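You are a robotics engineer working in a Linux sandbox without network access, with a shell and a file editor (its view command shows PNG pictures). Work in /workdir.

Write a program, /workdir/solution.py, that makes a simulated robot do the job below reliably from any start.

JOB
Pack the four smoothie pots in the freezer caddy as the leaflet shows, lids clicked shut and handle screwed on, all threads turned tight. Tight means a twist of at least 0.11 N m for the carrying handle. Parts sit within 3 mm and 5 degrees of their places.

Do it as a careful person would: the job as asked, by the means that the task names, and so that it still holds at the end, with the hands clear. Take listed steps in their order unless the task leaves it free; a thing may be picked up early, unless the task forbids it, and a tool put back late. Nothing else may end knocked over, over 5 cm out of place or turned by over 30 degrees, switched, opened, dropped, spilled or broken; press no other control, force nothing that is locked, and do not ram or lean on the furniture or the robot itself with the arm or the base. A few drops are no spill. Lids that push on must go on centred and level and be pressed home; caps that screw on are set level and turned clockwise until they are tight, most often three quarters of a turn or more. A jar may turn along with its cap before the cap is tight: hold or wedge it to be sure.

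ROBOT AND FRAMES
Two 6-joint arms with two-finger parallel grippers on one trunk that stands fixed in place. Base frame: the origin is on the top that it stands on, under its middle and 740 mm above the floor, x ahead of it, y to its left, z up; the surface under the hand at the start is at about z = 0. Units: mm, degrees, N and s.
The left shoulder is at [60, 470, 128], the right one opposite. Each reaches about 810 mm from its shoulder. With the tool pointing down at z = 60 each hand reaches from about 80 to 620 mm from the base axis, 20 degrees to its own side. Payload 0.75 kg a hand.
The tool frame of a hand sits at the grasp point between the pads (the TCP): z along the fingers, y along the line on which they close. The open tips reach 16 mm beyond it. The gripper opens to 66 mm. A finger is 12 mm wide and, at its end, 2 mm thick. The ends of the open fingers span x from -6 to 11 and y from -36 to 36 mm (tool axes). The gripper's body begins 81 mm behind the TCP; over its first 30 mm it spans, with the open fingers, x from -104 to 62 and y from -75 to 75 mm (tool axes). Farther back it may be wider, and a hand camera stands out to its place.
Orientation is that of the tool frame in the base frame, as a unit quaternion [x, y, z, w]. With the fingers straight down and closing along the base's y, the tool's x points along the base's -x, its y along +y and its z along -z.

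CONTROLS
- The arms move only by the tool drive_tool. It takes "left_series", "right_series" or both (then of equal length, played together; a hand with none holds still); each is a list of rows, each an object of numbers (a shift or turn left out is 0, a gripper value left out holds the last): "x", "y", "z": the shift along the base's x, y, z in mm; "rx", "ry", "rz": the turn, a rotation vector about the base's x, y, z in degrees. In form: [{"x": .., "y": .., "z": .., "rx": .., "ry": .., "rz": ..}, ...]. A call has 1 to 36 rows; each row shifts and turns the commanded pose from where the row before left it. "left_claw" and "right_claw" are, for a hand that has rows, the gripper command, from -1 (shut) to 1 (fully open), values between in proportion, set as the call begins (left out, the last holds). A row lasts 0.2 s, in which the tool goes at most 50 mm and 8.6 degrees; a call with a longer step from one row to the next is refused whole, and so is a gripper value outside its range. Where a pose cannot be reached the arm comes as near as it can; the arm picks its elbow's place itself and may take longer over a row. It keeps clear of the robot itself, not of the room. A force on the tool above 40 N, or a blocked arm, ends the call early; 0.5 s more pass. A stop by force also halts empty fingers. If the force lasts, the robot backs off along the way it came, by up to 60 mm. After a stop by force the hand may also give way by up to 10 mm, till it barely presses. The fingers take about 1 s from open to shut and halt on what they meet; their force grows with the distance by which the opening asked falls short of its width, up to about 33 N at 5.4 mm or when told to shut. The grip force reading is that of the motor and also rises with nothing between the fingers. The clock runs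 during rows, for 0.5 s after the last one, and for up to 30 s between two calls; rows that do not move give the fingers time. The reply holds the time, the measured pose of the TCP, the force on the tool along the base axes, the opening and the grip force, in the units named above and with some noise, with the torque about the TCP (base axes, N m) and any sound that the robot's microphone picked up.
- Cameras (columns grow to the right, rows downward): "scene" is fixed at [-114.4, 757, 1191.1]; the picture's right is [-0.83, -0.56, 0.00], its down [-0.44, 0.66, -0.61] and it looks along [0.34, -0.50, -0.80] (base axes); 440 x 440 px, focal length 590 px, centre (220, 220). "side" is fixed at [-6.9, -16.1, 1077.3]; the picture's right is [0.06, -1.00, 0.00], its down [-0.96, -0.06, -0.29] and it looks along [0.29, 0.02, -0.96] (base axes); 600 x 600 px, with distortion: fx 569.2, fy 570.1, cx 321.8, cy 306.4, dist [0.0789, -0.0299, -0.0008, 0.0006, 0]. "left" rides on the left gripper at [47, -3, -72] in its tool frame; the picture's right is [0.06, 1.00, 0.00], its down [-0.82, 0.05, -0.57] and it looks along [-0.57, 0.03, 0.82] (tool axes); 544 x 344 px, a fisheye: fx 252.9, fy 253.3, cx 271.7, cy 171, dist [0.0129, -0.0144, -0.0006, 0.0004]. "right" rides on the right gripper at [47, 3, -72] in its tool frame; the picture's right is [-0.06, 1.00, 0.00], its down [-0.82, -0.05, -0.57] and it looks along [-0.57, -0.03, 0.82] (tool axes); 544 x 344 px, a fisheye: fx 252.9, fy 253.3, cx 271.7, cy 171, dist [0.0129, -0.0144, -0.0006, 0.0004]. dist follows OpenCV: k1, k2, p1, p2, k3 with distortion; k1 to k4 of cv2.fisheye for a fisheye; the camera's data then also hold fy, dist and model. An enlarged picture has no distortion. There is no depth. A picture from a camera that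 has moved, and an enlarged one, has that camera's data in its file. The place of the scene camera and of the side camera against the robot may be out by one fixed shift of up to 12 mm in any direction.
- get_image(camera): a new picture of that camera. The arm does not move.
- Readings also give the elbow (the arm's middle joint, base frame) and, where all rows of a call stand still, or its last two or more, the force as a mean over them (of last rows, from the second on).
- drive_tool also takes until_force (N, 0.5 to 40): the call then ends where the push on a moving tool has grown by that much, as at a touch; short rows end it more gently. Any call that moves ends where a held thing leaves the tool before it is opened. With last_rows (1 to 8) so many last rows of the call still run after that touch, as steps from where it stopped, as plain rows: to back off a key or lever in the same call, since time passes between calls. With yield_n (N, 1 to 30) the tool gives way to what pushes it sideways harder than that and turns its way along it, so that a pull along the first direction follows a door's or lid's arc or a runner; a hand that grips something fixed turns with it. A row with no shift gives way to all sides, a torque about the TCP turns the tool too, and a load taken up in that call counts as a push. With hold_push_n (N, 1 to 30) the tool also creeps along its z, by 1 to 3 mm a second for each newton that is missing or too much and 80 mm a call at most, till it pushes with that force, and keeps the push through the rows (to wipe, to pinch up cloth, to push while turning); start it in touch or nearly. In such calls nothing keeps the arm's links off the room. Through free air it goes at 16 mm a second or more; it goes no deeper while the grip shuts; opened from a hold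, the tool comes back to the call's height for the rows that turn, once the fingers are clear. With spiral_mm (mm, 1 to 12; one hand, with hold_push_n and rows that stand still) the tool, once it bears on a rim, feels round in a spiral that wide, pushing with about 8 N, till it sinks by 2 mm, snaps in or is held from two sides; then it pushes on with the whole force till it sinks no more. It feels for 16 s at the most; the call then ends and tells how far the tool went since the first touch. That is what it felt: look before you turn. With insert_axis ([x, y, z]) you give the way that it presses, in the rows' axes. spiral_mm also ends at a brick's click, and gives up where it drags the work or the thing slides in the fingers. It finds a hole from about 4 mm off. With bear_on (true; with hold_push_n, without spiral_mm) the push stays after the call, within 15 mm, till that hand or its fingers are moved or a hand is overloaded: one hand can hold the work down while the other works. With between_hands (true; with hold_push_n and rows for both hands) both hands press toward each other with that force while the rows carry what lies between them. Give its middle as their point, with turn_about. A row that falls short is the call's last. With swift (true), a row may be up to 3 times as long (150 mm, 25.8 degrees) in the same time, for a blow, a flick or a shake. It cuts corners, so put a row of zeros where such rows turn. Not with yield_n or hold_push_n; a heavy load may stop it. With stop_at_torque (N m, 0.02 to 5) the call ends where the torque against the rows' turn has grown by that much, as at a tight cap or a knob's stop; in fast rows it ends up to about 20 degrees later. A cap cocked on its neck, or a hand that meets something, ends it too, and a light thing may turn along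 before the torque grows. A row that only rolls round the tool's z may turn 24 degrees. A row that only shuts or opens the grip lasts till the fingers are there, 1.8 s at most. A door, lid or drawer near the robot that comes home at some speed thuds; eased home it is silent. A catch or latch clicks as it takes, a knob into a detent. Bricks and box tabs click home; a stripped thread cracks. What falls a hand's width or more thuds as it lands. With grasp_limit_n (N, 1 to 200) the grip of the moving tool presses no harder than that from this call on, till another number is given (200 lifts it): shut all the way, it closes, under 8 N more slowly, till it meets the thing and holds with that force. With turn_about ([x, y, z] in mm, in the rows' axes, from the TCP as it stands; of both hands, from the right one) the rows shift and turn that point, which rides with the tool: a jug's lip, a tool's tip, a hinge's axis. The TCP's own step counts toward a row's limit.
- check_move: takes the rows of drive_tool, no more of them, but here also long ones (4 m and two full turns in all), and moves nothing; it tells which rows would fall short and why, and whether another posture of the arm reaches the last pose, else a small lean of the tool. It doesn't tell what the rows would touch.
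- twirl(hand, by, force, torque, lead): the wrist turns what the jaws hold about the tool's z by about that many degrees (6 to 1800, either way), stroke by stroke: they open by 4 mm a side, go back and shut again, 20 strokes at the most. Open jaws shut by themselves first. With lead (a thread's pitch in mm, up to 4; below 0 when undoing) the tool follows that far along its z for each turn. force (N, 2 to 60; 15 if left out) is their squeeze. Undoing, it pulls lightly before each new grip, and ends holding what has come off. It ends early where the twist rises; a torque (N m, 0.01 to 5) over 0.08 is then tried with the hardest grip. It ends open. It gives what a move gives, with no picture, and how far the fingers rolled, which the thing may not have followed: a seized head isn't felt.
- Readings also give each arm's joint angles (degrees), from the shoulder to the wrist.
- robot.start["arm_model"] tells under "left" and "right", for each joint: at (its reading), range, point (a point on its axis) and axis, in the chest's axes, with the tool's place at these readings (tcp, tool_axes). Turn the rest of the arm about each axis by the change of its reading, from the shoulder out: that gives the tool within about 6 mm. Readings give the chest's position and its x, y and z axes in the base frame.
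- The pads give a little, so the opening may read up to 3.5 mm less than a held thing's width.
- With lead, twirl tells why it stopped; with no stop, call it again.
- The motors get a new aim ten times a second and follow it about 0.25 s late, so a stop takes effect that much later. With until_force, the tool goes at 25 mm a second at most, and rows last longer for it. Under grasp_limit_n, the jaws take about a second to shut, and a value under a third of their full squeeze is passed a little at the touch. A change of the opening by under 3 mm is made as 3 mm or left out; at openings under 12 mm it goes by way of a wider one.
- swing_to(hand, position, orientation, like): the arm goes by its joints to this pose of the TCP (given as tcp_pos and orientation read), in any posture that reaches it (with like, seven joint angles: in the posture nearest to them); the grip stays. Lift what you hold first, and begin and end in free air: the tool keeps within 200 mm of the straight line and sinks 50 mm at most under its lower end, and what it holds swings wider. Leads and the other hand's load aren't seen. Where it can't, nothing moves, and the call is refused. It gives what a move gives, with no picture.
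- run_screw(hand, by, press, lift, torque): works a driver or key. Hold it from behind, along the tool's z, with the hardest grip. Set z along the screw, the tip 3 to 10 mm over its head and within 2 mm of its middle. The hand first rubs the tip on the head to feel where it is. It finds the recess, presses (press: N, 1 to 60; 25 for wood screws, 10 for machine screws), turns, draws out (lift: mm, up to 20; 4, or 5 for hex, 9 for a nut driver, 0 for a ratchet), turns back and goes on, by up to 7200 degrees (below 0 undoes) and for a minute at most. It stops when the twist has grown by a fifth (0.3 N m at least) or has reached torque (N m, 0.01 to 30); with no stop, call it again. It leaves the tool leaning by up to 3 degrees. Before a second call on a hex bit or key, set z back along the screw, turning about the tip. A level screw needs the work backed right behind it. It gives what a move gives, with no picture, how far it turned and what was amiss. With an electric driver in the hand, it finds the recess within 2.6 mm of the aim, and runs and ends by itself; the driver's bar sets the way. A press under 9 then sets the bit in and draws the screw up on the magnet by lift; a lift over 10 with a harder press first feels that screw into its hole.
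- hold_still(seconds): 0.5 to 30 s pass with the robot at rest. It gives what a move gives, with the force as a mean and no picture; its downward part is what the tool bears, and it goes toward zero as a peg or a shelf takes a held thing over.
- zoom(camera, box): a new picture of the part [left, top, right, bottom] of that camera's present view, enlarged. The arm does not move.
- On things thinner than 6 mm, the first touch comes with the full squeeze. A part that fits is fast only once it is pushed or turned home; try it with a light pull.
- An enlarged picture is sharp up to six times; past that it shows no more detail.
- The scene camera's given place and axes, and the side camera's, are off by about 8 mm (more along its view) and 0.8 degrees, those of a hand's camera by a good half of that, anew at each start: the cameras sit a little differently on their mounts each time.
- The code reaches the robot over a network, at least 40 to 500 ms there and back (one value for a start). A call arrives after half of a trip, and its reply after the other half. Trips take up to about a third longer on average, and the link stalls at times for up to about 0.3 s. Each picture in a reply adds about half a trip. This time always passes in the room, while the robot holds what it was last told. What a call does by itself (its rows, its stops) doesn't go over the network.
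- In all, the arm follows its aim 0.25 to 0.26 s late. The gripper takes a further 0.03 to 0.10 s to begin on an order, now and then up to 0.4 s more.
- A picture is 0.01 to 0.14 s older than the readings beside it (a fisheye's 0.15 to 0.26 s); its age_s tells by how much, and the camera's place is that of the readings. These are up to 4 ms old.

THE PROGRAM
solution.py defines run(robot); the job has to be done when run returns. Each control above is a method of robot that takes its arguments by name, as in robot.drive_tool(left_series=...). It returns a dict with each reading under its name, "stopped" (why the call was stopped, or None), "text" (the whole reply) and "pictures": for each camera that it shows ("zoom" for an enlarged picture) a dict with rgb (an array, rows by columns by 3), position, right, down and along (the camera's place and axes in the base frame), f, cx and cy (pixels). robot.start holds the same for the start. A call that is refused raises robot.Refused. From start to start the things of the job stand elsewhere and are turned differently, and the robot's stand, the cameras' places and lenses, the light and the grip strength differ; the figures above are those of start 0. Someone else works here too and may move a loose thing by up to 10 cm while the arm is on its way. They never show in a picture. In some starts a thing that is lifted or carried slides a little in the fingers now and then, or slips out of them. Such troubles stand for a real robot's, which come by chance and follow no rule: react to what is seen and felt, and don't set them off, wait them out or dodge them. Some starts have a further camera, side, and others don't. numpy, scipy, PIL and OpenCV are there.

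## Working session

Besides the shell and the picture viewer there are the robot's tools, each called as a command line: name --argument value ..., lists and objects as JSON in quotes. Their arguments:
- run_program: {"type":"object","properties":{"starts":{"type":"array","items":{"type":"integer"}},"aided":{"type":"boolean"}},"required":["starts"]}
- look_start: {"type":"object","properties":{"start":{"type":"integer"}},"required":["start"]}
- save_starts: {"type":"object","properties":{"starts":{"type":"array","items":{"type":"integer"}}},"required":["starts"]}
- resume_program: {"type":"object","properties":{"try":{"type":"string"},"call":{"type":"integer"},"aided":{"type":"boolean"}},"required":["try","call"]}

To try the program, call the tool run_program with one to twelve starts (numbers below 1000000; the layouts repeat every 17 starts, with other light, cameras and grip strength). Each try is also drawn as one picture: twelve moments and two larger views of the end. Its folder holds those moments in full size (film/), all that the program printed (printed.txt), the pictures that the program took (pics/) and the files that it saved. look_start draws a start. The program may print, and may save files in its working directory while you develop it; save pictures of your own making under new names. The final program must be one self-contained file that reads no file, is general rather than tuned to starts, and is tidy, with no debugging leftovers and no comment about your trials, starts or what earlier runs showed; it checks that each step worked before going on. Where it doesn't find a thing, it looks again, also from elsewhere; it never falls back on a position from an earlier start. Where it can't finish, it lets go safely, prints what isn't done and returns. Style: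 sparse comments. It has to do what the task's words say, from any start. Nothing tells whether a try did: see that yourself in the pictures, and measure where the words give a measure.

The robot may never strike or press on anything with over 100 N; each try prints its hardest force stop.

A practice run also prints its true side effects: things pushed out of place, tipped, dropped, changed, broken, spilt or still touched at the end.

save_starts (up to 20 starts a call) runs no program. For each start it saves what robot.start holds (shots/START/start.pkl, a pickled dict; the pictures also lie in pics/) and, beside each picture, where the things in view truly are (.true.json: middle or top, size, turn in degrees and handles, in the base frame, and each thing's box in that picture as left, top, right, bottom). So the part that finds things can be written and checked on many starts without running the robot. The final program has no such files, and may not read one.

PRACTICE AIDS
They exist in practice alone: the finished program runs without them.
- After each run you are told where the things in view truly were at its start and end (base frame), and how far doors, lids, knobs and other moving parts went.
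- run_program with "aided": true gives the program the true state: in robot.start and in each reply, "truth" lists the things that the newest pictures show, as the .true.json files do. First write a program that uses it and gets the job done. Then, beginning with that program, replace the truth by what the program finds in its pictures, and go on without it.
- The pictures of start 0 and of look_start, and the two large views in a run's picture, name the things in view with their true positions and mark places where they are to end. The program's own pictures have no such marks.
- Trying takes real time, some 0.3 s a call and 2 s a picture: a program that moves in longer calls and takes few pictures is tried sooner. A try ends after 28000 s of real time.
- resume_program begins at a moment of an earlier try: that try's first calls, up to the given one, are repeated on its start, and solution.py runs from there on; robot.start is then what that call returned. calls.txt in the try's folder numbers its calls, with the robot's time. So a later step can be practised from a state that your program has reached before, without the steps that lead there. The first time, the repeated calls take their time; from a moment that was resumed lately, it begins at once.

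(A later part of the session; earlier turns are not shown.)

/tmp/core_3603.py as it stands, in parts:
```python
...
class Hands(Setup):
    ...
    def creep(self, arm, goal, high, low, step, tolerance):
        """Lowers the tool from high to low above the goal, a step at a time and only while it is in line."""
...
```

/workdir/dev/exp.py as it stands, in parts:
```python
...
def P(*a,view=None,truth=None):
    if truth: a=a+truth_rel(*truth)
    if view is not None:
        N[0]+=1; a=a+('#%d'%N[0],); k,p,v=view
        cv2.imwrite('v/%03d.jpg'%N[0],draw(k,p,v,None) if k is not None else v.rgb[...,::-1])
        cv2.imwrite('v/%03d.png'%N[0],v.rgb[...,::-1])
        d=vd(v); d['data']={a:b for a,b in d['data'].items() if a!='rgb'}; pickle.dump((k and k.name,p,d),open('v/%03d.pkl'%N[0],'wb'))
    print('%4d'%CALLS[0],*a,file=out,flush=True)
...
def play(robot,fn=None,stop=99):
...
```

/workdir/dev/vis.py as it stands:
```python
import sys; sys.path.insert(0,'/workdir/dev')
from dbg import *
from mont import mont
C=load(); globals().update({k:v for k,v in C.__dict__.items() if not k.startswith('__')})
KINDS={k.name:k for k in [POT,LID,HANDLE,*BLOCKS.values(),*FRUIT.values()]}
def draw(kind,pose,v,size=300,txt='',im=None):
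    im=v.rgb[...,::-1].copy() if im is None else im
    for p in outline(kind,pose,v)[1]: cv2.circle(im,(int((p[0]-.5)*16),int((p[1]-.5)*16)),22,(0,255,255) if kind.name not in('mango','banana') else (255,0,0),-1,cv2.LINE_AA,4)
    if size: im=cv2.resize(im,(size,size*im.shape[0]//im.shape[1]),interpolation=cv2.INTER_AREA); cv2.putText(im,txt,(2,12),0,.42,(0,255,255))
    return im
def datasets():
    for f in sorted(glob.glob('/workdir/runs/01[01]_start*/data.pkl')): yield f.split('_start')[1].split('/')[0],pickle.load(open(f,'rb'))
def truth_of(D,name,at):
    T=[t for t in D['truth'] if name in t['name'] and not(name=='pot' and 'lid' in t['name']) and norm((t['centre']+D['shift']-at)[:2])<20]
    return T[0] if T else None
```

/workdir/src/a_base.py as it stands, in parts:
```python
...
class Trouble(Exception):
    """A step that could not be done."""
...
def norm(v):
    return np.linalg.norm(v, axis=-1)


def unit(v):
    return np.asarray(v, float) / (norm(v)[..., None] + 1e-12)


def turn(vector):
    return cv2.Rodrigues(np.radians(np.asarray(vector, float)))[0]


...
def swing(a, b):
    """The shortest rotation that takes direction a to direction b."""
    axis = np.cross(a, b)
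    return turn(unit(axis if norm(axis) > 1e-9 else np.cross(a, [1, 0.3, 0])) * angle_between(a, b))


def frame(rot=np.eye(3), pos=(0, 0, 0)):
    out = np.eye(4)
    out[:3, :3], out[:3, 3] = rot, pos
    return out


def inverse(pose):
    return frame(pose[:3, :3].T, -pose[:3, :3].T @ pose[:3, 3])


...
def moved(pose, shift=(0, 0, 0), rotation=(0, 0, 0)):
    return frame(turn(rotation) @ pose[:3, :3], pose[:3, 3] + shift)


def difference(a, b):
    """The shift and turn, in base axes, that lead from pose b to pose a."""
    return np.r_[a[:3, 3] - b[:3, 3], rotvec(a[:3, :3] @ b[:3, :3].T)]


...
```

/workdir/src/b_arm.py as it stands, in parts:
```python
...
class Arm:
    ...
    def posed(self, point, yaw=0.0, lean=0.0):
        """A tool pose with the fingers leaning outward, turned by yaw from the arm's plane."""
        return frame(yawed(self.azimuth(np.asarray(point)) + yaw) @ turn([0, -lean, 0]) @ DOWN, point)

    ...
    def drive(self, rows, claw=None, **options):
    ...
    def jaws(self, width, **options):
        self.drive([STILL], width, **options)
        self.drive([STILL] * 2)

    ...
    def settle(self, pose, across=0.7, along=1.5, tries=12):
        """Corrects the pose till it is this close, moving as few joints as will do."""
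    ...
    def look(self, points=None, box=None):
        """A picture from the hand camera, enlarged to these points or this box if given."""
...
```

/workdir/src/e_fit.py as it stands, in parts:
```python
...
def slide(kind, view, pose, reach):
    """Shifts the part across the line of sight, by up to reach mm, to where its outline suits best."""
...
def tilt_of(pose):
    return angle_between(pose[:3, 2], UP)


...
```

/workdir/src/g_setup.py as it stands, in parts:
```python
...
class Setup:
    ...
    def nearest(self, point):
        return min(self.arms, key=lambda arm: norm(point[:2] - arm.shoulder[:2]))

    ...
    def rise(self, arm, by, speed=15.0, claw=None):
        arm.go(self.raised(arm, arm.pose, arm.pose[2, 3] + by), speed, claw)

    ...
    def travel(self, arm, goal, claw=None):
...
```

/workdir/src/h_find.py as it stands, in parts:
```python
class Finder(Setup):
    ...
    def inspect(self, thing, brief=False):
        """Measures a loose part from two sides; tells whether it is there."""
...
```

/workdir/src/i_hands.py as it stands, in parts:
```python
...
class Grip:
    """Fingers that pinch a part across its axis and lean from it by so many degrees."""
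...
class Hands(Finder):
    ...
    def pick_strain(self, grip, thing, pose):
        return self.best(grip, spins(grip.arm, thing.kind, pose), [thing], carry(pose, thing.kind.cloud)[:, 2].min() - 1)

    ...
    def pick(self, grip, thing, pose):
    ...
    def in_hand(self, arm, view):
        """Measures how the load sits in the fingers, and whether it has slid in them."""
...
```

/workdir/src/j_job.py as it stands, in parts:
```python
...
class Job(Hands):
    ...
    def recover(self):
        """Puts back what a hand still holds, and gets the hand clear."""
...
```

resume_program --try "024_start2" --call 511 --aided true

```text
start 2: the program ran to its end; ended at 959 s after 7 calls; force stops 0; side effects: none; picture: runs/026_start2/film.png
truly, at the start (base frame, mm): freezer caddy middle [322.0, 50.0, 24.0], turned 5.0 degrees; freezer pot middle [480.0, 345.0, 39.0], turned -22.0 degrees; frozen spinach block middle [426.0, -192.0, 19.0], turned 58.0 degrees; banana chunk middle [327.0, -281.0, 20.0], turned -23.0 degrees; freezer pot middle [275.0, 330.0, 39.0], turned 111.0 degrees; frozen carrot block middle [479.0, -96.0, 17.0], turned -60.0 degrees; mango cube middle [275.0, -115.0, 19.0], turned -90.0 degrees; freezer pot middle [350.0, 320.0, 39.0], turned -90.0 degrees; frozen raspberry block middle [449.0, -258.0, 19.0], turned 100.0 degrees; hulled strawberry middle [374.0, -284.0, 22.0], turned -9.0 degrees; freezer pot middle [350.0, 230.0, 39.0], turned -90.0 degrees; frozen blueberry block middle [241.0, -269.0, 19.0], turned 83.0 degrees; kiwi chunk middle [349.0, -204.0, 17.0], turned -91.0 degrees; pot lid middle [384.0, 403.0, 14.0], turned -109.0 degrees; pot lid middle [231.0, 487.0, 6.0], turned -66.0 degrees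; pot lid middle [73.0, 309.0, 6.0], turned -51.0 degrees
truly, at the end (base frame, mm): freezer caddy middle [322.0, 50.0, 24.0], turned 5.0 degrees; freezer pot middle [370.0, 9.0, 45.0], turned -122.0 degrees; frozen spinach block middle [273.0, 89.0, 29.0], turned 49.0 degrees; banana chunk middle [327.0, -281.0, 20.0], turned -23.0 degrees; freezer pot middle [282.0, 2.0, 45.0], turned 79.0 degrees; frozen carrot block middle [362.0, 97.0, 29.0], turned 4.0 degrees; mango cube middle [275.0, -115.0, 19.0], turned -90.0 degrees; freezer pot middle [362.0, 97.0, 45.0], turned -94.0 degrees; frozen raspberry block middle [281.0, 2.0, 29.0], turned 136.0 degrees; hulled strawberry middle [374.0, -284.0, 22.0], turned -9.0 degrees; freezer pot middle [274.0, 89.0, 45.0], turned -111.0 degrees; frozen blueberry block middle [241.0, -269.0, 19.0], turned 83.0 degrees; kiwi chunk middle [349.0, -204.0, 17.0], turned -91.0 degrees; pot lid middle [384.0, 403.0, 14.0], turned -109.0 degrees; pot lid middle [231.0, 487.0, 6.0], turned -66.0 degrees; pot lid middle [73.0, 309.0, 6.0], turned -51.0 degrees
3 954.0 37.4 5.1 [([281.0, 2.0, 76.0], 0, 136.0)]
1 955.7 37.9 3.3 [([281.0, 2.0, 76.0], 0, 136.0)]
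957.1 43.7 None
958.2 43.7 [([281.0, 2.0, 29.0], 0, 136.0)]
```

```bash
cd /workdir; cat > dev/dropx.py <<'E'
import sys; sys.path.insert(0,'/workdir/dev')
from exp import *
def release(arm,kind,var):
    w=2*kind.radius+2.5
    if var=='plain': arm.jaws(w)
    elif var=='ease': arm.drive([STILL]*3,0,grasp_limit_n=1); arm.jaws(w)
    elif var=='wide': arm.jaws(w+8)
    elif var=='easy2':
        arm.drive([STILL]*3,0,grasp_limit_n=1); arm.jaws(arm.width+3.1); arm.jaws(max(w,arm.width))
def trial(J,thing,lean,h,var):
    kind=thing.kind; arm=J.nearest(thing.at); grip=Grip(arm,kind,lean)
    _,pose=J.pick_strain(grip,thing,thing.pose); z0=thing.at[2]
    J.pick(grip,thing,pose); w0=arm.width
    tool=moved(pose,UP*h)@inverse(grip.held)
    arm.go(moved(tool,UP*8),10); arm.go(tool,5)
    v=arm.look(box=[112,0,432,320]); J.in_hand(arm,v); a=thing.pose; t0=arm.pose; held=thing.held
    arm.load=thing.held=None
    release(arm,kind,var); creep=difference(arm.pose,t0)[:3]
    v=arm.look(box=[112,0,432,320]); first=frame(a[:3,:3],(*a[:2,3],z0)); first=frame(swing(first[:3,2],UP)@first[:3,:3],first[:3,3])
    b,share=fit(kind,[v],slide(kind,v,first,8)[0],(8,8,.05,.05,.05,10),first=first)
    y=unit(t0[:3,1]*[1,1,0]); R=np.c_[np.cross(UP,y),y]
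    P('DROP',kind.name.split()[0],var,lean,h,'move',(b-a)[:3,3]@R,'creep',creep@R,'share %.2f'%share,'held',held[:3,3],'w',w0,arm.width,view=(kind,b,v))
    thing.pose=b
    if share<.4: J.rise(arm,30); J.inspect(thing)
def play2(robot,plan,fn=None):
    J=play(robot,fn,2)
    for name,n,h,vars_,leans in plan:
        thing=next(t for t in J.room.things if t.kind.name.startswith(name))
        try:
            J.inspect(thing)
            for i in range(n):
                for var in vars_: trial(J,thing,leans[i%len(leans)],h,var)
        except Exception: 
            P('FAILED',traceback.format_exc())
            try: J.recover()
            except Exception: pass
E
cat > solution.py <<'E'
import sys; sys.path.insert(0,'/workdir/dev')
from dropx import *
def run(robot):
    V=['plain','ease','wide']
    play2(robot,[('spinach',6,50,V,(0,16)),('carrot',6,50,V,(0,16)),('banana',6,22,V,(0,16)),('kiwi',6,24,V,(0,16))])
E
```

```text
(no output)
```

run_program --starts '[0]' --aided true

```text
start 0: the program ran to its end; ended at 1650 s after 1163 calls; force stops 0; side effects: none; picture: runs/027_start0/film.png
truly, at the start (base frame, mm): freezer caddy middle [251.0, 6.0, 24.0], turned -170.0 degrees; freezer pot middle [467.0, 333.0, 39.0], turned 172.0 degrees; frozen spinach block middle [237.0, -195.0, 19.0], turned -163.0 degrees; banana chunk middle [346.0, -229.0, 20.0], turned -16.0 degrees; freezer pot middle [440.0, 180.0, 39.0], turned -90.0 degrees; frozen carrot block middle [298.0, -317.0, 19.0], turned 88.0 degrees; mango cube middle [133.0, -161.0, 11.0], turned 3.0 degrees; freezer pot middle [350.0, 270.0, 39.0], turned -90.0 degrees; frozen raspberry block middle [467.0, -186.0, 19.0], turned -164.0 degrees; hulled strawberry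 middle [420.0, -296.0, 22.0], turned 130.0 degrees; freezer pot middle [350.0, 197.0, 39.0], turned 68.0 degrees; frozen blueberry block middle [437.0, -370.0, 16.0], turned -41.0 degrees; kiwi chunk middle [369.0, -340.0, 17.0], turned -179.0 degrees; pot lid middle [342.0, 385.0, 14.0], turned 6.0 degrees; pot lid middle [209.0, 365.0, 13.0], turned 175.0 degrees; pot lid middle [199.0, 265.0, 11.0], turned 100.0 degrees
truly, at the end (base frame, mm): freezer caddy middle [251.0, 6.0, 24.0], turned -170.0 degrees; freezer pot middle [467.0, 333.0, 39.0], turned 172.0 degrees; frozen spinach block middle [251.0, -203.0, 19.0], turned -166.0 degrees; banana chunk middle [343.0, -247.0, 20.0], turned -25.0 degrees; freezer pot middle [440.0, 180.0, 39.0], turned -90.0 degrees; frozen carrot block middle [308.0, -324.0, 19.0], turned 94.0 degrees; mango cube middle [133.0, -161.0, 11.0], turned 3.0 degrees; freezer pot middle [350.0, 270.0, 39.0], turned -90.0 degrees; frozen raspberry block middle [467.0, -186.0, 19.0], turned -164.0 degrees; hulled strawberry middle [420.0, -296.0, 22.0], turned 130.0 degrees; freezer pot middle [350.0, 197.0, 39.0], turned 68.0 degrees; frozen blueberry block middle [437.0, -371.0, 16.0], turned -42.0 degrees; kiwi chunk middle [370.0, -352.0, 17.0], turned 172.0 degrees; pot lid middle [342.0, 385.0, 14.0], turned 6.0 degrees; pot lid middle [209.0, 365.0, 13.0], turned 175.0 degrees; pot lid middle [199.0, 265.0, 11.0], turned 100.0 degrees
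```

```bash
cd /workdir; grep -E "DROP|FAILED|TROUBLE|SLID" runs/027_start0/out.txt | cut -c6-140 | sort -s -k2,2 -k3,3
```

```text
  SLID [ 0.6  -0.04 -1.76 -0.07 -0.03  0.09]
  SLID [ 0.79  0.64 -1.5  -0.04 -0.08  0.11]
  SLID [ 0.86  0.22 -1.61 -0.02 -0.02  0.04]
  SLID [ 0.93  0.17 -1.59 -0.03 -0.02  0.04]
  SLID [ 0.95  0.27 -1.56 -0.01 -0.02  0.02]
  SLID [ 1.75  0.49 -2.53 -0.05 -0.01  0.06]
  SLID [ 1.79  0.4  -2.54 -0.07 -0.03  0.11]
  SLID [ 1.87  0.51 -4.48 -0.08 -0.02  0.11]
  SLID [ 2.01  0.56 -4.41 -0.08 -0.02  0.11]
  SLID [ 2.4   0.67 -2.2  -0.07 -0.03  0.1 ]
DROP banana ease 0 22 move [-0.32 -0.54] creep [-0.34  0.69] share 0.73 held [-0.31  0.15 18.92] w 25.8 30.8 #125
DROP banana ease 16 22 move [ 0.59 -0.95] creep [0.42 0.56] share 0.70 held [ 1.98 -0.04 18.99] w 25.5 30.8 #134
DROP banana ease 0 22 move [ 0.24 -0.61] creep [-0.02 -0.23] share 0.77 held [ 0.41  0.02 18.84] w 25.8 30.8 #143
DROP banana ease 16 22 move [ 0.7  -0.22] creep [-0.09  0.41] share 0.48 held [ 0.8  -0.07 18.76] w 25.5 30.6 #152
DROP banana ease 0 22 move [ 0.22 -0.06] creep [-0.6   0.51] share 0.62 held [-0.12  0.03 19.02] w 25.3 30.4 #161
DROP banana ease 16 22 move [0.3  0.52] creep [-0.04  0.92] share 0.52 held [ 0.42 -0.05 17.93] w 25.3 30.4 #170
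DROP banana plain 0 22 move [-0.01  0.16] creep [-0.11  1.37] share 0.84 held [ 0.72 -0.05 19.9 ] w 26.7 30.6 #122
DROP banana plain 16 22 move [ 0.69 -0.42] creep [-0.14  0.19] share 0.63 held [ 1.29 -0.08 18.8 ] w 25.5 30.6 #131
DROP banana plain 0 22 move [ 0.39 -0.37] creep [-0.09  0.34] share 0.80 held [-0.25  0.02 18.49] w 25.5 30.6 #140
DROP banana plain 16 22 move [1.01 0.49] creep [0.15 1.58] share 0.53 held [ 1.59 -0.07 18.8 ] w 25.5 30.6 #149
DROP banana plain 0 22 move [0.45 0.61] creep [0.08 1.56] share 0.50 held [-0.25  0.02 18.91] w 25.3 30.1 #158
DROP banana plain 16 22 move [ 0.56 -0.21] creep [-0.21  0.34] share 0.54 held [ 1.54 -0.07 18.15] w 25.8 30.8 #167
DROP banana wide 0 22 move [0.3 0.4] creep [-0.12 -0.17] share 0.76 held [ 0.26 -0.02 19.95] w 26.0 38.0 #128
DROP banana wide 16 22 move [ 0.63 -0.19] creep [0.01 0.02] share 0.65 held [ 2.31 -0.07 19.26] w 25.5 38.6 #137
DROP banana wide 0 22 move [ 0.24 -0.37] creep [-0.13  0.09] share 0.70 held [-0.59  0.04 18.3 ] w 25.3 38.4 #146
DROP banana wide 16 22 move [ 0.83 -0.17] creep [-0.25  0.17] share 0.51 held [ 2.08 -0.05 19.21] w 25.3 38.4 #155
DROP banana wide 0 22 move [ 0.22 -0.3 ] creep [-0.25  0.09] share 0.60 held [-0.12 -0.02 19.34] w 25.3 38.2 #164
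DROP banana wide 16 22 move [0.72 0.05] creep [-0.17  0.09] share 0.57 held [ 1.5  -0.08 18.44] w 25.3 38.4 #173
DROP carrot ease 0 50 move [-0.21 -0.37] creep [-0.17  0.15] share 0.69 held [-0.61 -0.1  16.7 ] w 38.0 43.0 #69
DROP carrot ease 16 50 move [ 0.47 -0.44] creep [0.4  0.34] share 0.67 held [ 0.29 -0.06 16.18] w 37.5 43.0 #78
DROP carrot ease 0 50 move [-0.18 -0.29] creep [-0.11  0.25] share 0.71 held [-0.07 -0.02 16.56] w 37.5 42.8 #87
DROP carrot ease 16 50 move [ 0.63 -0.03] creep [0.49 0.61] share 0.69 held [ 0.91 -0.16 15.43] w 37.5 43.0 #96
DROP carrot ease 0 50 move [-0.02  0.18] creep [-0.19  0.67] share 0.71 held [-0.35 -0.06 16.79] w 37.3 42.8 #105
DROP carrot ease 16 50 move [ 0.16 -0.21] creep [-0.32  0.4 ] share 0.69 held [ 1.15 -0.21 15.81] w 37.5 43.0 #114
DROP carrot plain 0 50 move [ 0.21 -0.24] creep [0.45 0.3 ] share 0.65 held [ 0.23 -0.1  15.71] w 37.7 43.7 #66
DROP carrot plain 16 50 move [ 0.13 -0.25] creep [0.09 0.1 ] share 0.66 held [ 0.42 -0.06 16.69] w 37.5 43.7 #75
DROP carrot plain 0 50 move [-0.06 -0.18] creep [-0.21  0.17] share 0.70 held [-0.52 -0.09 15.54] w 38.2 43.0 #84
DROP carrot plain 16 50 move [ 0.17 -0.41] creep [0.27 0.47] share 0.70 held [ 0.12 -0.14 16.02] w 38.0 43.0 #93
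DROP carrot plain 0 50 move [ 0.03 -0.24] creep [-0.13  0.72] share 0.71 held [ 0.21 -0.08 16.61] w 37.3 43.2 #102
DROP carrot plain 16 50 move [ 0.38 -0.76] creep [-0.06  0.2 ] share 0.67 held [ 0.52 -0.18 16.44] w 37.7 43.7 #111
DROP carrot wide 0 50 move [-0.07 -0.23] creep [0.02 0.21] share 0.68 held [-0.25 -0.06 15.38] w 38.2 51.1 #72
DROP carrot wide 16 50 move [ 0.43 -0.15] creep [0.  0.1] share 0.66 held [ 0.09 -0.03 15.88] w 37.5 51.5 #81
DROP carrot wide 0 50 move [-0.14 -0.26] creep [-0.02  0.47] share 0.71 held [-0.58  0.   15.88] w 37.5 51.5 #90
DROP carrot wide 16 50 move [ 0.3  -0.25] creep [0.13 0.54] share 0.66 held [ 0.3  -0.16 16.34] w 37.5 51.5 #99
DROP carrot wide 0 50 move [-0.03 -0.32] creep [-0.31  0.44] share 0.66 held [-0.22 -0.06 16.01] w 37.5 51.3 #108
DROP carrot wide 16 50 move [ 0.25 -0.09] creep [-0.    1.01] share 0.67 held [ 0.56 -0.17 16.52] w 37.3 51.3 #117
DROP kiwi ease 0 24 move [ 0.85 -0.4 ] creep [-0.13  0.24] share 0.48 held [-0.53 -0.2  16.75] w 30.8 33.8 #181
DROP kiwi ease 16 24 move [0.62 0.81] creep [0.29 0.35] share 0.55 held [ 1.21 -0.1  15.55] w 29.9 34.0 #190
DROP kiwi ease 0 24 move [ 0.36 -0.79] creep [-0.05 -0.46] share 0.51 held [ 0.36  0.09 15.81] w 29.9 34.3 #199
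DROP kiwi ease 16 24 move [0.54 0.39] creep [1.02 1.63] share 0.62 held [ 0.18 -0.1  15.06] w 29.9 34.3 #208
DROP kiwi ease 0 24 move [ 0.62 -0.55] creep [-0.5   0.14] share 0.53 held [-0.16 -0.25 17.32] w 30.1 34.3 #217
DROP kiwi ease 16 24 move [ 0.47 -0.08] creep [0.22 0.52] share 0.65 held [ 0.42 -0.15 15.78] w 29.9 34.3 #226
DROP kiwi plain 0 24 move [0.66 0.05] creep [-0.03  0.42] share 0.49 held [-0.51 -0.11 16.65] w 30.4 34.5 #178
DROP kiwi plain 16 24 move [ 0.24 -0.36] creep [0.3  0.39] share 0.61 held [ 0.17 -0.07 15.51] w 30.1 34.0 #187
DROP kiwi plain 0 24 move [ 0.85 -0.27] creep [-0.17 -0.37] share 0.50 held [-0.36 -0.13 17.3 ] w 30.1 34.3 #196
DROP kiwi plain 16 24 move [0.44 0.13] creep [0.67 0.98] share 0.67 held [ 0.59 -0.1  15.63] w 29.9 33.8 #205
DROP kiwi plain 0 24 move [ 1.4  -0.27] creep [ 0.05 -0.16] share 0.49 held [-1.38 -0.28 17.76] w 29.9 33.8 #214
DROP kiwi plain 16 24 move [ 0.05 -0.32] creep [0.26 0.7 ] share 0.61 held [ 0.23 -0.11 15.8 ] w 30.1 34.0 #223
DROP kiwi wide 0 24 move [ 1.39 -0.09] creep [-0.18  0.27] share 0.49 held [-2.   -0.23 18.49] w 30.1 42.1 #184
DROP kiwi wide 16 24 move [ 0.44 -0.02] creep [0.19 0.15] share 0.53 held [ 0.86 -0.04 16.03] w 29.9 41.9 #193
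DROP kiwi wide 0 24 move [ 0.66 -0.18] creep [0.37 1.14] share 0.43 held [ 0.52 -0.04 15.68] w 30.1 42.1 #202
DROP kiwi wide 16 24 move [0.45 0.38] creep [0.36 0.52] share 0.56 held [ 0.91 -0.19 16.63] w 29.9 41.9 #211
DROP kiwi wide 0 24 move [ 1.31 -0.13] creep [-0.23  0.13] share 0.51 held [-0.76 -0.29 19.33] w 29.9 41.9 #220
DROP kiwi wide 16 24 move [ 0.44 -0.29] creep [0.35 0.83] share 0.61 held [ 0.14 -0.06 16.44] w 29.9 41.9 #229
DROP spinach ease 0 50 move [-0.13 -0.28] creep [-0.54  0.48] share 0.64 held [ 0.34 -0.05 16.3 ] w 37.5 43.0 #13
DROP spinach ease 16 50 move [ 0.56 -0.37] creep [0.19 0.58] share 0.63 held [-0.68 -0.01 15.78] w 37.7 43.2 #22
DROP spinach ease 0 50 move [-0.18 -0.28] creep [-0.62  0.2 ] share 0.54 held [-0.35 -0.07 16.99] w 37.3 43.0 #31
DROP spinach ease 16 50 move [-0.18 -0.45] creep [-0.56  0.44] share 0.71 held [ 0.34 -0.01 15.83] w 38.2 43.2 #40
DROP spinach ease 0 50 move [-0.25 -0.38] creep [-0.2   0.27] share 0.55 held [-0.39  0.02 15.86] w 37.7 43.5 #49
DROP spinach ease 16 50 move [ 0.03 -0.35] creep [-0.51  0.36] share 0.63 held [ 0.53 -0.03 15.86] w 38.0 43.2 #58
DROP spinach plain 0 50 move [ 0.13 -0.21] creep [-0.21  0.37] share 0.57 held [-0.07 -0.05 16.5 ] w 37.5 43.5 #10
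DROP spinach plain 16 50 move [ 0.26 -0.48] creep [0.33 0.24] share 0.62 held [ 0.1   0.03 15.03] w 38.2 43.0 #19
DROP spinach plain 0 50 move [-0.2  -0.29] creep [-0.52  0.44] share 0.58 held [-0.74 -0.04 16.04] w 38.0 43.0 #28
DROP spinach plain 16 50 move [ 0.26 -0.46] creep [-0.12  0.78] share 0.64 held [ 0.21 -0.02 16.16] w 38.0 43.0 #37
DROP spinach plain 0 50 move [ 0.  -0.4] creep [-0.27  0.53] share 0.58 held [-0.15  0.   16.21] w 37.5 43.7 #46
DROP spinach plain 16 50 move [ 0.03 -0.4 ] creep [-0.34  0.6 ] share 0.61 held [-0.21 -0.05 15.47] w 38.2 43.2 #55
DROP spinach wide 0 50 move [ 0.32 -0.13] creep [-0.22  0.56] share 0.63 held [-0.23 -0.02 16.  ] w 37.5 51.5 #16
DROP spinach wide 16 50 move [ 0.14 -0.34] creep [-0.13  0.39] share 0.64 held [ 0.47  0.05 15.3 ] w 37.7 51.8 #25
DROP spinach wide 0 50 move [ 0.1  -0.21] creep [-0.25  0.48] share 0.62 held [ 0.09 -0.08 16.42] w 37.5 51.5 #34
DROP spinach wide 16 50 move [ 0.23 -0.39] creep [-0.22  0.65] share 0.63 held [ 0.16  0.02 16.09] w 37.7 51.8 #43
DROP spinach wide 0 50 move [0.59 0.  ] creep [-0.34  0.38] share 0.62 held [-0.63 -0.27 17.17] w 38.0 50.8 #52
DROP spinach wide 16 50 move [ 0.14 -0.4 ] creep [-0.6   0.44] share 0.67 held [ 0.03 -0.1  15.59] w 38.4 51.3 #61
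```

```bash
cd /workdir; grep -n "STEP" runs/027_start0/out.txt; cat > dev/dropx.py <<'E'
import sys; sys.path.insert(0,'/workdir/dev')
from exp import *
def release(arm,kind,var):
    w=2*kind.radius+2.5
    if var=='plain': arm.jaws(w)
    elif var=='ease': arm.drive([STILL]*3,0,grasp_limit_n=1); arm.jaws(w)
def trial(J,thing,under,lean,h,var,tilt):
    kind=thing.kind; arm=J.nearest(under.at); grip=Grip(arm,kind,lean)
    _,pose=J.pick_strain(grip,thing,thing.pose); z0=under.at[2]+under.kind.half+kind.half
    J.pick(grip,thing,pose); w0=arm.width
    R0=pose[:3,:3]; y=(pose@inverse(grip.held))[:3,1]
    tool=frame(turn(y*tilt)@R0,(*under.at[:2],z0+h))@inverse(grip.held)
    if norm((tool-arm.pose)[:2,3])>10: J.travel(arm,moved(tool,UP*8))
    else: arm.go(moved(tool,UP*8),10)
    arm.go(tool,5); arm.settle(tool,.8,1.5,2)
    v=arm.look(box=[112,0,432,320]); J.in_hand(arm,v); a=thing.pose; t0=arm.pose; held=thing.held
    arm.load=thing.held=None
    release(arm,kind,var); creep=difference(arm.pose,t0)[:3]
    v=arm.look(box=[112,0,432,320]); first=frame(a[:3,:3],(*a[:2,3],z0)); first=frame(swing(first[:3,2],UP)@first[:3,:3],first[:3,3])
    b,share=fit(kind,[v],slide(kind,v,first,8)[0],(8,8,.05,.05,.05,10),first=first)
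    y=unit(t0[:3,1]*[1,1,0]); R=np.c_[np.cross(UP,y),y]
    P('DROP',kind.name.split()[0],var,lean,h,tilt,'move',(b-a)[:3,3]@R,'off',(a[:3,3]-under.at)@R,'share %.2f'%share,'held',held[:3,3],view=(kind,b,v))
    thing.pose=b
    if share<.35: J.rise(arm,30); raise Trouble('lost')
def play2(robot,plan,fn=None):
    J=play(robot,fn,2)
    for name,base,n,cases in plan:
        thing=next(t for t in J.room.things if t.kind.name.startswith(name))
        under=next(t for t in J.room.things if t.kind.name.startswith(base))
        try:
            J.inspect(under); J.inspect(thing); home=thing.pose.copy()
            for i in range(n):
                for case in cases: trial(J,thing,under,*case)
        except Exception: 
            P('FAILED',traceback.format_exc())
            try: J.recover()
            except Exception: pass
E
cat > solution.py <<'E'
import sys; sys.path.insert(0,'/workdir/dev')
from dropx import *
def run(robot):
    V=lambda h:[(0,h,'plain',0),(0,h,'ease',0),(0,h,'plain',3)]
    play2(robot,[('banana','spinach',7,V(21)),('kiwi','carrot',7,V(24)),('strawberry','raspberry',7,V(27))])
E
```

```text
1:   0 === STEP 0 calibrating the arms t=0 real 0
4:  31 === STEP 1 finding the parts t=63 real 52
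```

run_program --starts '[0]' --aided true

```text
start 0: the program ran to its end; ended at 1498 s after 1059 calls; force stops 0; side effects: none; picture: runs/028_start0/film.png
truly, at the start (base frame, mm): freezer caddy middle [251.0, 6.0, 24.0], turned -170.0 degrees; freezer pot middle [467.0, 333.0, 39.0], turned 172.0 degrees; frozen spinach block middle [237.0, -195.0, 19.0], turned -163.0 degrees; banana chunk middle [346.0, -229.0, 20.0], turned -16.0 degrees; freezer pot middle [440.0, 180.0, 39.0], turned -90.0 degrees; frozen carrot block middle [298.0, -317.0, 19.0], turned 88.0 degrees; mango cube middle [133.0, -161.0, 11.0], turned 3.0 degrees; freezer pot middle [350.0, 270.0, 39.0], turned -90.0 degrees; frozen raspberry block middle [467.0, -186.0, 19.0], turned -164.0 degrees; hulled strawberry middle [420.0, -296.0, 22.0], turned 130.0 degrees; freezer pot middle [350.0, 197.0, 39.0], turned 68.0 degrees; frozen blueberry block middle [437.0, -370.0, 16.0], turned -41.0 degrees; kiwi chunk middle [369.0, -340.0, 17.0], turned -179.0 degrees; pot lid middle [342.0, 385.0, 14.0], turned 6.0 degrees; pot lid middle [209.0, 365.0, 13.0], turned 175.0 degrees; pot lid middle [199.0, 265.0, 11.0], turned 100.0 degrees
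truly, at the end (base frame, mm): freezer caddy middle [251.0, 6.0, 24.0], turned -170.0 degrees; freezer pot middle [467.0, 333.0, 39.0], turned 172.0 degrees; frozen spinach block middle [237.0, -195.0, 19.0], turned -163.0 degrees; banana chunk middle [236.0, -199.0, 42.0], turned -26.0 degrees; freezer pot middle [440.0, 180.0, 39.0], turned -90.0 degrees; frozen carrot block middle [299.0, -316.0, 19.0], turned 89.0 degrees; mango cube middle [133.0, -161.0, 11.0], turned 3.0 degrees; freezer pot middle [350.0, 270.0, 39.0], turned -90.0 degrees; frozen raspberry block middle [466.0, -186.0, 19.0], turned -164.0 degrees; hulled strawberry middle [468.0, -192.0, 44.0], turned 147.0 degrees; freezer pot middle [350.0, 197.0, 39.0], turned 68.0 degrees; frozen blueberry block middle [437.0, -371.0, 16.0], turned -42.0 degrees; kiwi chunk middle [297.0, -318.0, 39.0], turned -175.0 degrees; pot lid middle [342.0, 385.0, 14.0], turned 6.0 degrees; pot lid middle [209.0, 365.0, 13.0], turned 175.0 degrees; pot lid middle [199.0, 265.0, 11.0], turned 100.0 degrees
```

```bash
cd /workdir; grep -E "DROP|FAILED|TROUBLE" runs/028_start0/out.txt | cut -c11-140 | sort -s -k1,1 -k2,2 -k5,5;  grep -c SLID runs/028_start0/out.txt
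```

```text
banana ease 0 21 0 move [ 0.22 -0.16] off [ 0.64 -1.23] share 0.79 held [ 0.48 -0.07 19.69] #15
banana ease 0 21 0 move [0.21 0.19] off [-0.35 -0.12] share 0.79 held [-0.19 -0.04 19.66] #24
banana ease 0 21 0 move [-0.07 -0.33] off [-0.47  0.05] share 0.75 held [-0.4   0.06 18.21] #33
banana ease 0 21 0 move [-2.46  0.34] off [-0.93 -0.97] share 0.60 held [-0.48 -0.11 18.97] #42
banana ease 0 21 0 move [-1.85  0.65] off [-0.32 -0.21] share 0.62 held [-0.41 -0.04 19.11] #51
banana ease 0 21 0 move [-0.06 -0.71] off [ 0.17 -0.74] share 0.62 held [-0.54 -0.07 19.2 ] #60
banana ease 0 21 0 move [ 0.33 -0.22] off [ 0.79 -0.49] share 0.51 held [ 0.3  -0.06 19.44] #69
banana plain 0 21 0 move [0.21 0.34] off [-0.05 -0.41] share 0.83 held [ 0.   -0.02 18.79] #12
banana plain 0 21 0 move [ 0.14 -0.17] off [-0.67 -0.11] share 0.78 held [-0.35  0.01 19.89] #21
banana plain 0 21 0 move [0.32 0.46] off [ 0.14 -0.34] share 0.69 held [ 0.04 -0.07 19.54] #30
banana plain 0 21 0 move [0.09 0.76] off [ 0.48 -0.89] share 0.77 held [ 0.39 -0.09 19.73] #39
banana plain 0 21 0 move [ 0.33 -0.24] off [ 0.1  -0.24] share 0.77 held [ 0.05 -0.02 18.76] #48
banana plain 0 21 0 move [ 0.39 -0.07] off [-0.63 -0.65] share 0.71 held [-0.58 -0.08 19.29] #57
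banana plain 0 21 0 move [0.58 0.36] off [-0.36  0.02] share 0.66 held [-0.56 -0.08 18.84] #66
banana plain 0 21 3 move [4.8  0.25] off [ 0.82 -0.52] share 0.80 held [ 0.22 -0.02 19.47] #18
banana plain 0 21 3 move [3.54 0.64] off [-0.03  0.38] share 0.84 held [-0.4  -0.01 19.59] #27
banana plain 0 21 3 move [2.95 0.3 ] off [ 0.94 -0.73] share 0.86 held [ 0.5  -0.02 19.33] #36
banana plain 0 21 3 move [ 3.82 -0.42] off [-0.08 -0.95] share 0.85 held [-0.62 -0.09 19.53] #45
banana plain 0 21 3 move [ 4.15 -0.4 ] off [-1.15 -0.34] share 0.82 held [-0.84 -0.01 18.67] #54
banana plain 0 21 3 move [3.67 0.46] off [-0.22 -0.55] share 0.77 held [ 0.24 -0.08 19.19] #63
banana plain 0 21 3 move [ 4.32 -0.89] off [ 0.02 -1.22] share 0.61 held [-0.05 -0.02 19.06] #72
kiwi ease 0 24 0 move [-0.03 -0.28] off [ 0.34 -0.44] share 0.69 held [ 0.08 -0.03 16.39] #82
kiwi ease 0 24 0 move [ 0.08 -0.39] off [-0.12 -0.53] share 0.64 held [-0.36  0.1  15.78] #91
kiwi ease 0 24 0 move [-2.29  0.38] off [-0.34 -0.46] share 0.63 held [-0.59  0.04 15.68] #100
kiwi ease 0 24 0 move [-0.19 -0.75] off [-0.21  0.48] share 0.69 held [-0.39  0.09 16.34] #109
kiwi ease 0 24 0 move [0.36 0.36] off [-1.88 -0.56] share 0.67 held [-2.4  -0.31 18.25] #118
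kiwi ease 0 24 0 move [-0.43  0.71] off [ 0.24 -0.73] share 0.66 held [-0.33 -0.21 17.45] #127
kiwi ease 0 24 0 move [ 0.1  -0.42] off [ 0.14 -0.32] share 0.64 held [ 0.46  0.04 16.52] #136
kiwi plain 0 24 0 move [0.46 1.31] off [ 0.42 -0.32] share 0.64 held [ 0.31  0.   15.85] #79
kiwi plain 0 24 0 move [ 0.11 -0.12] off [-0.88 -0.39] share 0.65 held [-0.61  0.06 15.72] #88
kiwi plain 0 24 0 move [ 0.25 -0.47] off [ 0.07 -0.24] share 0.69 held [ 0.18  0.01 16.07] #97
kiwi plain 0 24 0 move [0.99 0.01] off [ 0.6  -0.73] share 0.70 held [-0.07 -0.23 17.93] #106
kiwi plain 0 24 0 move [ 1.03 -0.12] off [ 0.08 -0.35] share 0.70 held [-0.06 -0.2  17.1 ] #115
kiwi plain 0 24 0 move [-0.31 -0.32] off [-0.11 -0.48] share 0.68 held [-0.17  0.08 15.26] #124
kiwi plain 0 24 0 move [-0.68  0.03] off [-0.8  -0.51] share 0.68 held [-0.6   0.04 16.29] #133
kiwi plain 0 24 3 move [ 1.68 -0.02] off [-0.37  0.11] share 0.65 held [-0.37  0.05 16.33] #85
kiwi plain 0 24 3 move [ 1.74 -0.41] off [-0.08 -0.21] share 0.66 held [-0.36  0.03 15.62] #94
kiwi plain 0 24 3 move [1.73 0.35] off [-1.   -0.98] share 0.69 held [-0.61 -0.2  17.69] #103
kiwi plain 0 24 3 move [ 2.91 -0.75] off [ 0.56 -0.24] share 0.68 held [ 0.36  0.02 16.19] #112
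kiwi plain 0 24 3 move [ 1.52 -0.24] off [0.55 0.16] share 0.71 held [ 0.52  0.06 16.49] #121
kiwi plain 0 24 3 move [2.18 0.21] off [-0.37 -0.01] share 0.74 held [-0.44  0.05 16.55] #130
kiwi plain 0 24 3 move [2.39 0.39] off [-0.01 -0.57] share 0.70 held [ 0.41  0.04 16.36] #139
strawberry ease 0 27 0 move [-1.59 -1.61] off [ 1.36 -0.17] share 0.52 held [0.5  0.02 8.45] #149
strawberry ease 0 27 0 move [-0.92 -0.12] off [ 0.56 -1.04] share 0.50 held [ 1.08 -0.05  8.65] #158
strawberry ease 0 27 0 move [-1.97  0.88] off [ 0.29 -0.9 ] share 0.55 held [ 0.65 -0.03  8.54] #167
strawberry ease 0 27 0 move [-0.66 -0.85] off [ 1.52 -0.39] share 0.48 held [ 1.18 -0.05  8.04] #176
strawberry ease 0 27 0 move [-0.52 -0.31] off [ 1.   -1.07] share 0.52 held [ 1.09 -0.06  8.12] #185
strawberry ease 0 27 0 move [-0.28  0.19] off [ 0.86 -0.4 ] share 0.51 held [ 0.96 -0.03  8.12] #194
strawberry ease 0 27 0 move [-0.85 -0.87] off [ 1.44 -0.53] share 0.49 held [ 0.76 -0.02  7.7 ] #203
strawberry plain 0 27 0 move [ 3.38 -0.7 ] off [-3.08 -0.21] share 0.47 held [-3.47 -0.14 17.22] #146
strawberry plain 0 27 0 move [-0.43 -0.87] off [ 1.1  -0.47] share 0.50 held [ 1.05 -0.07  8.84] #155
strawberry plain 0 27 0 move [-4.8   0.49] off [ 0.95 -0.79] share 0.55 held [ 0.74 -0.05  7.57] #164
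strawberry plain 0 27 0 move [-1.   -0.77] off [ 0.59 -0.98] share 0.47 held [ 0.61 -0.08  8.69] #173
strawberry plain 0 27 0 move [-0.68 -0.37] off [ 0.63 -1.09] share 0.52 held [ 1.25 -0.04  8.97] #182
strawberry plain 0 27 0 move [-0.63 -0.61] off [ 1.19 -0.65] share 0.53 held [ 0.37 -0.02  7.91] #191
strawberry plain 0 27 0 move [-0.71 -0.53] off [ 0.28 -0.53] share 0.59 held [-0.39 -0.03  7.17] #200
strawberry plain 0 27 3 move [ 1.01 -0.11] off [0.6  0.27] share 0.49 held [ 0.27 -0.04  7.84] #152
strawberry plain 0 27 3 move [ 2.68 -1.98] off [ 0.78 -0.12] share 0.63 held [ 0.65 -0.07  8.38] #161
strawberry plain 0 27 3 move [ 0.98 -0.69] off [ 0.72 -1.04] share 0.50 held [ 0.91 -0.07  8.1 ] #170
strawberry plain 0 27 3 move [ 0.49 -0.25] off [ 0.78 -0.01] share 0.45 held [ 0.78 -0.07  8.3 ] #179
strawberry plain 0 27 3 move [ 1.63 -2.11] off [ 1.28 -0.7 ] share 0.37 held [ 0.61 -0.03  8.61] #188
strawberry plain 0 27 3 move [ 3.57 -2.98] off [ 1.36 -0.77] share 0.46 held [ 0.75 -0.03  7.35] #197
strawberry plain 0 27 3 move [ 3.62 -2.83] off [ 1.46 -1.1 ] share 0.45 held [ 1.27 -0.09  8.77] #206
6
```

```bash
cd /workdir; python - <<'E'
s=open('dev/dropx.py').read()
s=s.replace("""    elif var=='ease': arm.drive([STILL]*3,0,grasp_limit_n=1); arm.jaws(w)
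""","""    elif var=='ease': arm.drive([STILL]*3,0,grasp_limit_n=1); arm.jaws(w)
    elif var=='wide': arm.jaws(min(w+20,66))
    elif var=='hard': arm.drive([STILL]*3,0,grasp_limit_n=kind.force*2); arm.jaws(w)
    elif var=='narrow': arm.jaws(w-1.5)
""")
s=s.replace("def play2(robot,plan,fn=None):\n    J=play(robot,fn,2)\n","""def probe(J):
    pot=min((t for t in J.room.things if t.kind is POT and tilt_of(t.pose)<2),key=lambda t:abs(norm(t.at[:2]-J.arms[0].shoulder[:2])-380))
    J.inspect(pot); arm=J.arms[0]; rim=pot.at[2]+31
    for w in (0,14,24,31,35,39):
        at=lambda d: arm.posed([*pot.at[:2],rim+TIP-d])
        J.travel(arm,at(-15),w); arm.jaws(w); arm.settle(at(-2),.6,1,5); res=[]
        d0=max(0,int((38-w)*.6)-2)
        for d in range(d0,d0+22,2):
            arm.go(at(d),3); got=rim+TIP-arm.pose[2,3]; res.append((d,round(got,1)))
            if d-got>4.5: break
        P('PROBE',w,arm.width,res,arm.force); J.rise(arm,40,8)
        J.inspect(pot)
def play2(robot,plan,fn=None,pr=False):
    J=play(robot,fn,2)
    if pr:
        try: probe(J)
        except Exception: P('FAILED',traceback.format_exc())
""")
open('dev/dropx.py','w').write(s)
E
rm -f /tmp/lock_*; cat > solution.py <<'E'
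import sys; sys.path.insert(0,'/workdir/dev')
from dropx import *
def run(robot):
    first=abs(robot.start['left_contact_force'][0]+0.6)<.01 and abs(robot.start['left_contact_force'][1]-0.4)<.01
    if first: play2(robot,[('carrot','spinach',10,[(0,50,'plain',0),(0,50,'wide',0),(0,50,'ease',0),(0,50,'hard',0),(0,50,'plain',1.5)])],pr=True)
    else: play2(robot,[('strawberry','raspberry',8,[(0,27,'plain',0),(0,27,'wide',0),(0,27,'hard',0),(0,19,'plain',0)]),('banana','spinach',6,[(0,21,'plain',1.5),(0,13,'plain',1.5),(0,13,'plain',3),(0,21,'plain',-1.5)])])
E
```

```text
(no output)
```

run_program --starts '[0,17]' --aided true

```text
start 0: the program ran to its end; ended at 402 s after 220 calls; force stops 0; side effects: pots pot d is still touched; picture: runs/029_start0/film.png
truly, at the start (base frame, mm): freezer caddy middle [251.0, 6.0, 24.0], turned -170.0 degrees; freezer pot middle [467.0, 333.0, 39.0], turned 172.0 degrees; frozen spinach block middle [237.0, -195.0, 19.0], turned -163.0 degrees; banana chunk middle [346.0, -229.0, 20.0], turned -16.0 degrees; freezer pot middle [440.0, 180.0, 39.0], turned -90.0 degrees; frozen carrot block middle [298.0, -317.0, 19.0], turned 88.0 degrees; mango cube middle [133.0, -161.0, 11.0], turned 3.0 degrees; freezer pot middle [350.0, 270.0, 39.0], turned -90.0 degrees; frozen raspberry block middle [467.0, -186.0, 19.0], turned -164.0 degrees; hulled strawberry middle [420.0, -296.0, 22.0], turned 130.0 degrees; freezer pot middle [350.0, 197.0, 39.0], turned 68.0 degrees; frozen blueberry block middle [437.0, -370.0, 16.0], turned -41.0 degrees; kiwi chunk middle [369.0, -340.0, 17.0], turned -179.0 degrees; pot lid middle [342.0, 385.0, 14.0], turned 6.0 degrees; pot lid middle [209.0, 365.0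, 13.0], turned 175.0 degrees; pot lid middle [199.0, 265.0, 11.0], turned 100.0 degrees
truly, at the end (base frame, mm): freezer caddy middle [251.0, 6.0, 24.0], turned -170.0 degrees; freezer pot middle [467.0, 333.0, 39.0], turned 172.0 degrees; frozen spinach block middle [237.0, -195.0, 19.0], turned -163.0 degrees; banana chunk middle [346.0, -229.0, 20.0], turned -16.0 degrees; freezer pot middle [440.0, 180.0, 39.0], turned -90.0 degrees; frozen carrot block middle [345.0, -290.0, 19.0], turned 90.0 degrees; mango cube middle [133.0, -161.0, 11.0], turned 3.0 degrees; freezer pot middle [350.0, 270.0, 39.0], turned -90.0 degrees; frozen raspberry block middle [467.0, -186.0, 19.0], turned -164.0 degrees; hulled strawberry middle [420.0, -296.0, 22.0], turned 130.0 degrees; freezer pot middle [250.0, 367.0, 194.0], turned 80.0 degrees; frozen blueberry block middle [437.0, -370.0, 16.0], turned -41.0 degrees; kiwi chunk middle [369.0, -340.0, 17.0], turned -179.0 degrees; pot lid middle [342.0, 385.0, 14.0], turned 6.0 degrees; pot lid middle [209.0, 365.0, 13.0], turned 175.0 degrees; pot lid middle [199.0, 265.0, 11.0], turned 100.0 degrees

start 17: the program ran to its end; ended at 873 s after 480 calls; force stops 0; side effects: none; picture: runs/029_start17/film.png
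truly, at the start (base frame, mm): freezer caddy middle [251.0, 6.0, 24.0], turned -170.0 degrees; freezer pot middle [467.0, 333.0, 39.0], turned 172.0 degrees; frozen spinach block middle [237.0, -195.0, 19.0], turned -163.0 degrees; banana chunk middle [346.0, -229.0, 20.0], turned -16.0 degrees; freezer pot middle [440.0, 180.0, 39.0], turned -90.0 degrees; frozen carrot block middle [298.0, -317.0, 19.0], turned 88.0 degrees; mango cube middle [133.0, -161.0, 11.0], turned 3.0 degrees; freezer pot middle [350.0, 270.0, 39.0], turned -90.0 degrees; frozen raspberry block middle [467.0, -186.0, 19.0], turned -164.0 degrees; hulled strawberry middle [420.0, -296.0, 22.0], turned 130.0 degrees; freezer pot middle [350.0, 197.0, 39.0], turned 68.0 degrees; frozen blueberry block middle [437.0, -370.0, 16.0], turned -41.0 degrees; kiwi chunk middle [369.0, -340.0, 17.0], turned -179.0 degrees; pot lid middle [342.0, 385.0, 14.0], turned 6.0 degrees; pot lid middle [209.0, 365.0, 13.0], turned 175.0 degrees; pot lid middle [199.0, 265.0, 11.0], turned 100.0 degrees
truly, at the end (base frame, mm): freezer caddy middle [251.0, 6.0, 24.0], turned -170.0 degrees; freezer pot middle [467.0, 333.0, 39.0], turned 172.0 degrees; frozen spinach block middle [237.0, -194.0, 19.0], turned -164.0 degrees; banana chunk middle [240.0, -192.0, 42.0], turned -26.0 degrees; freezer pot middle [440.0, 180.0, 39.0], turned -90.0 degrees; frozen carrot block middle [298.0, -317.0, 19.0], turned 88.0 degrees; mango cube middle [133.0, -161.0, 11.0], turned 3.0 degrees; freezer pot middle [350.0, 270.0, 39.0], turned -90.0 degrees; frozen raspberry block middle [467.0, -186.0, 19.0], turned -164.0 degrees; hulled strawberry middle [420.0, -296.0, 22.0], turned 130.0 degrees; freezer pot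 middle [350.0, 197.0, 39.0], turned 68.0 degrees; frozen blueberry block middle [437.0, -370.0, 16.0], turned -41.0 degrees; kiwi chunk middle [369.0, -340.0, 17.0], turned -179.0 degrees; pot lid middle [342.0, 385.0, 14.0], turned 6.0 degrees; pot lid middle [209.0, 365.0, 13.0], turned 175.0 degrees; pot lid middle [199.0, 265.0, 11.0], turned 100.0 degrees
```

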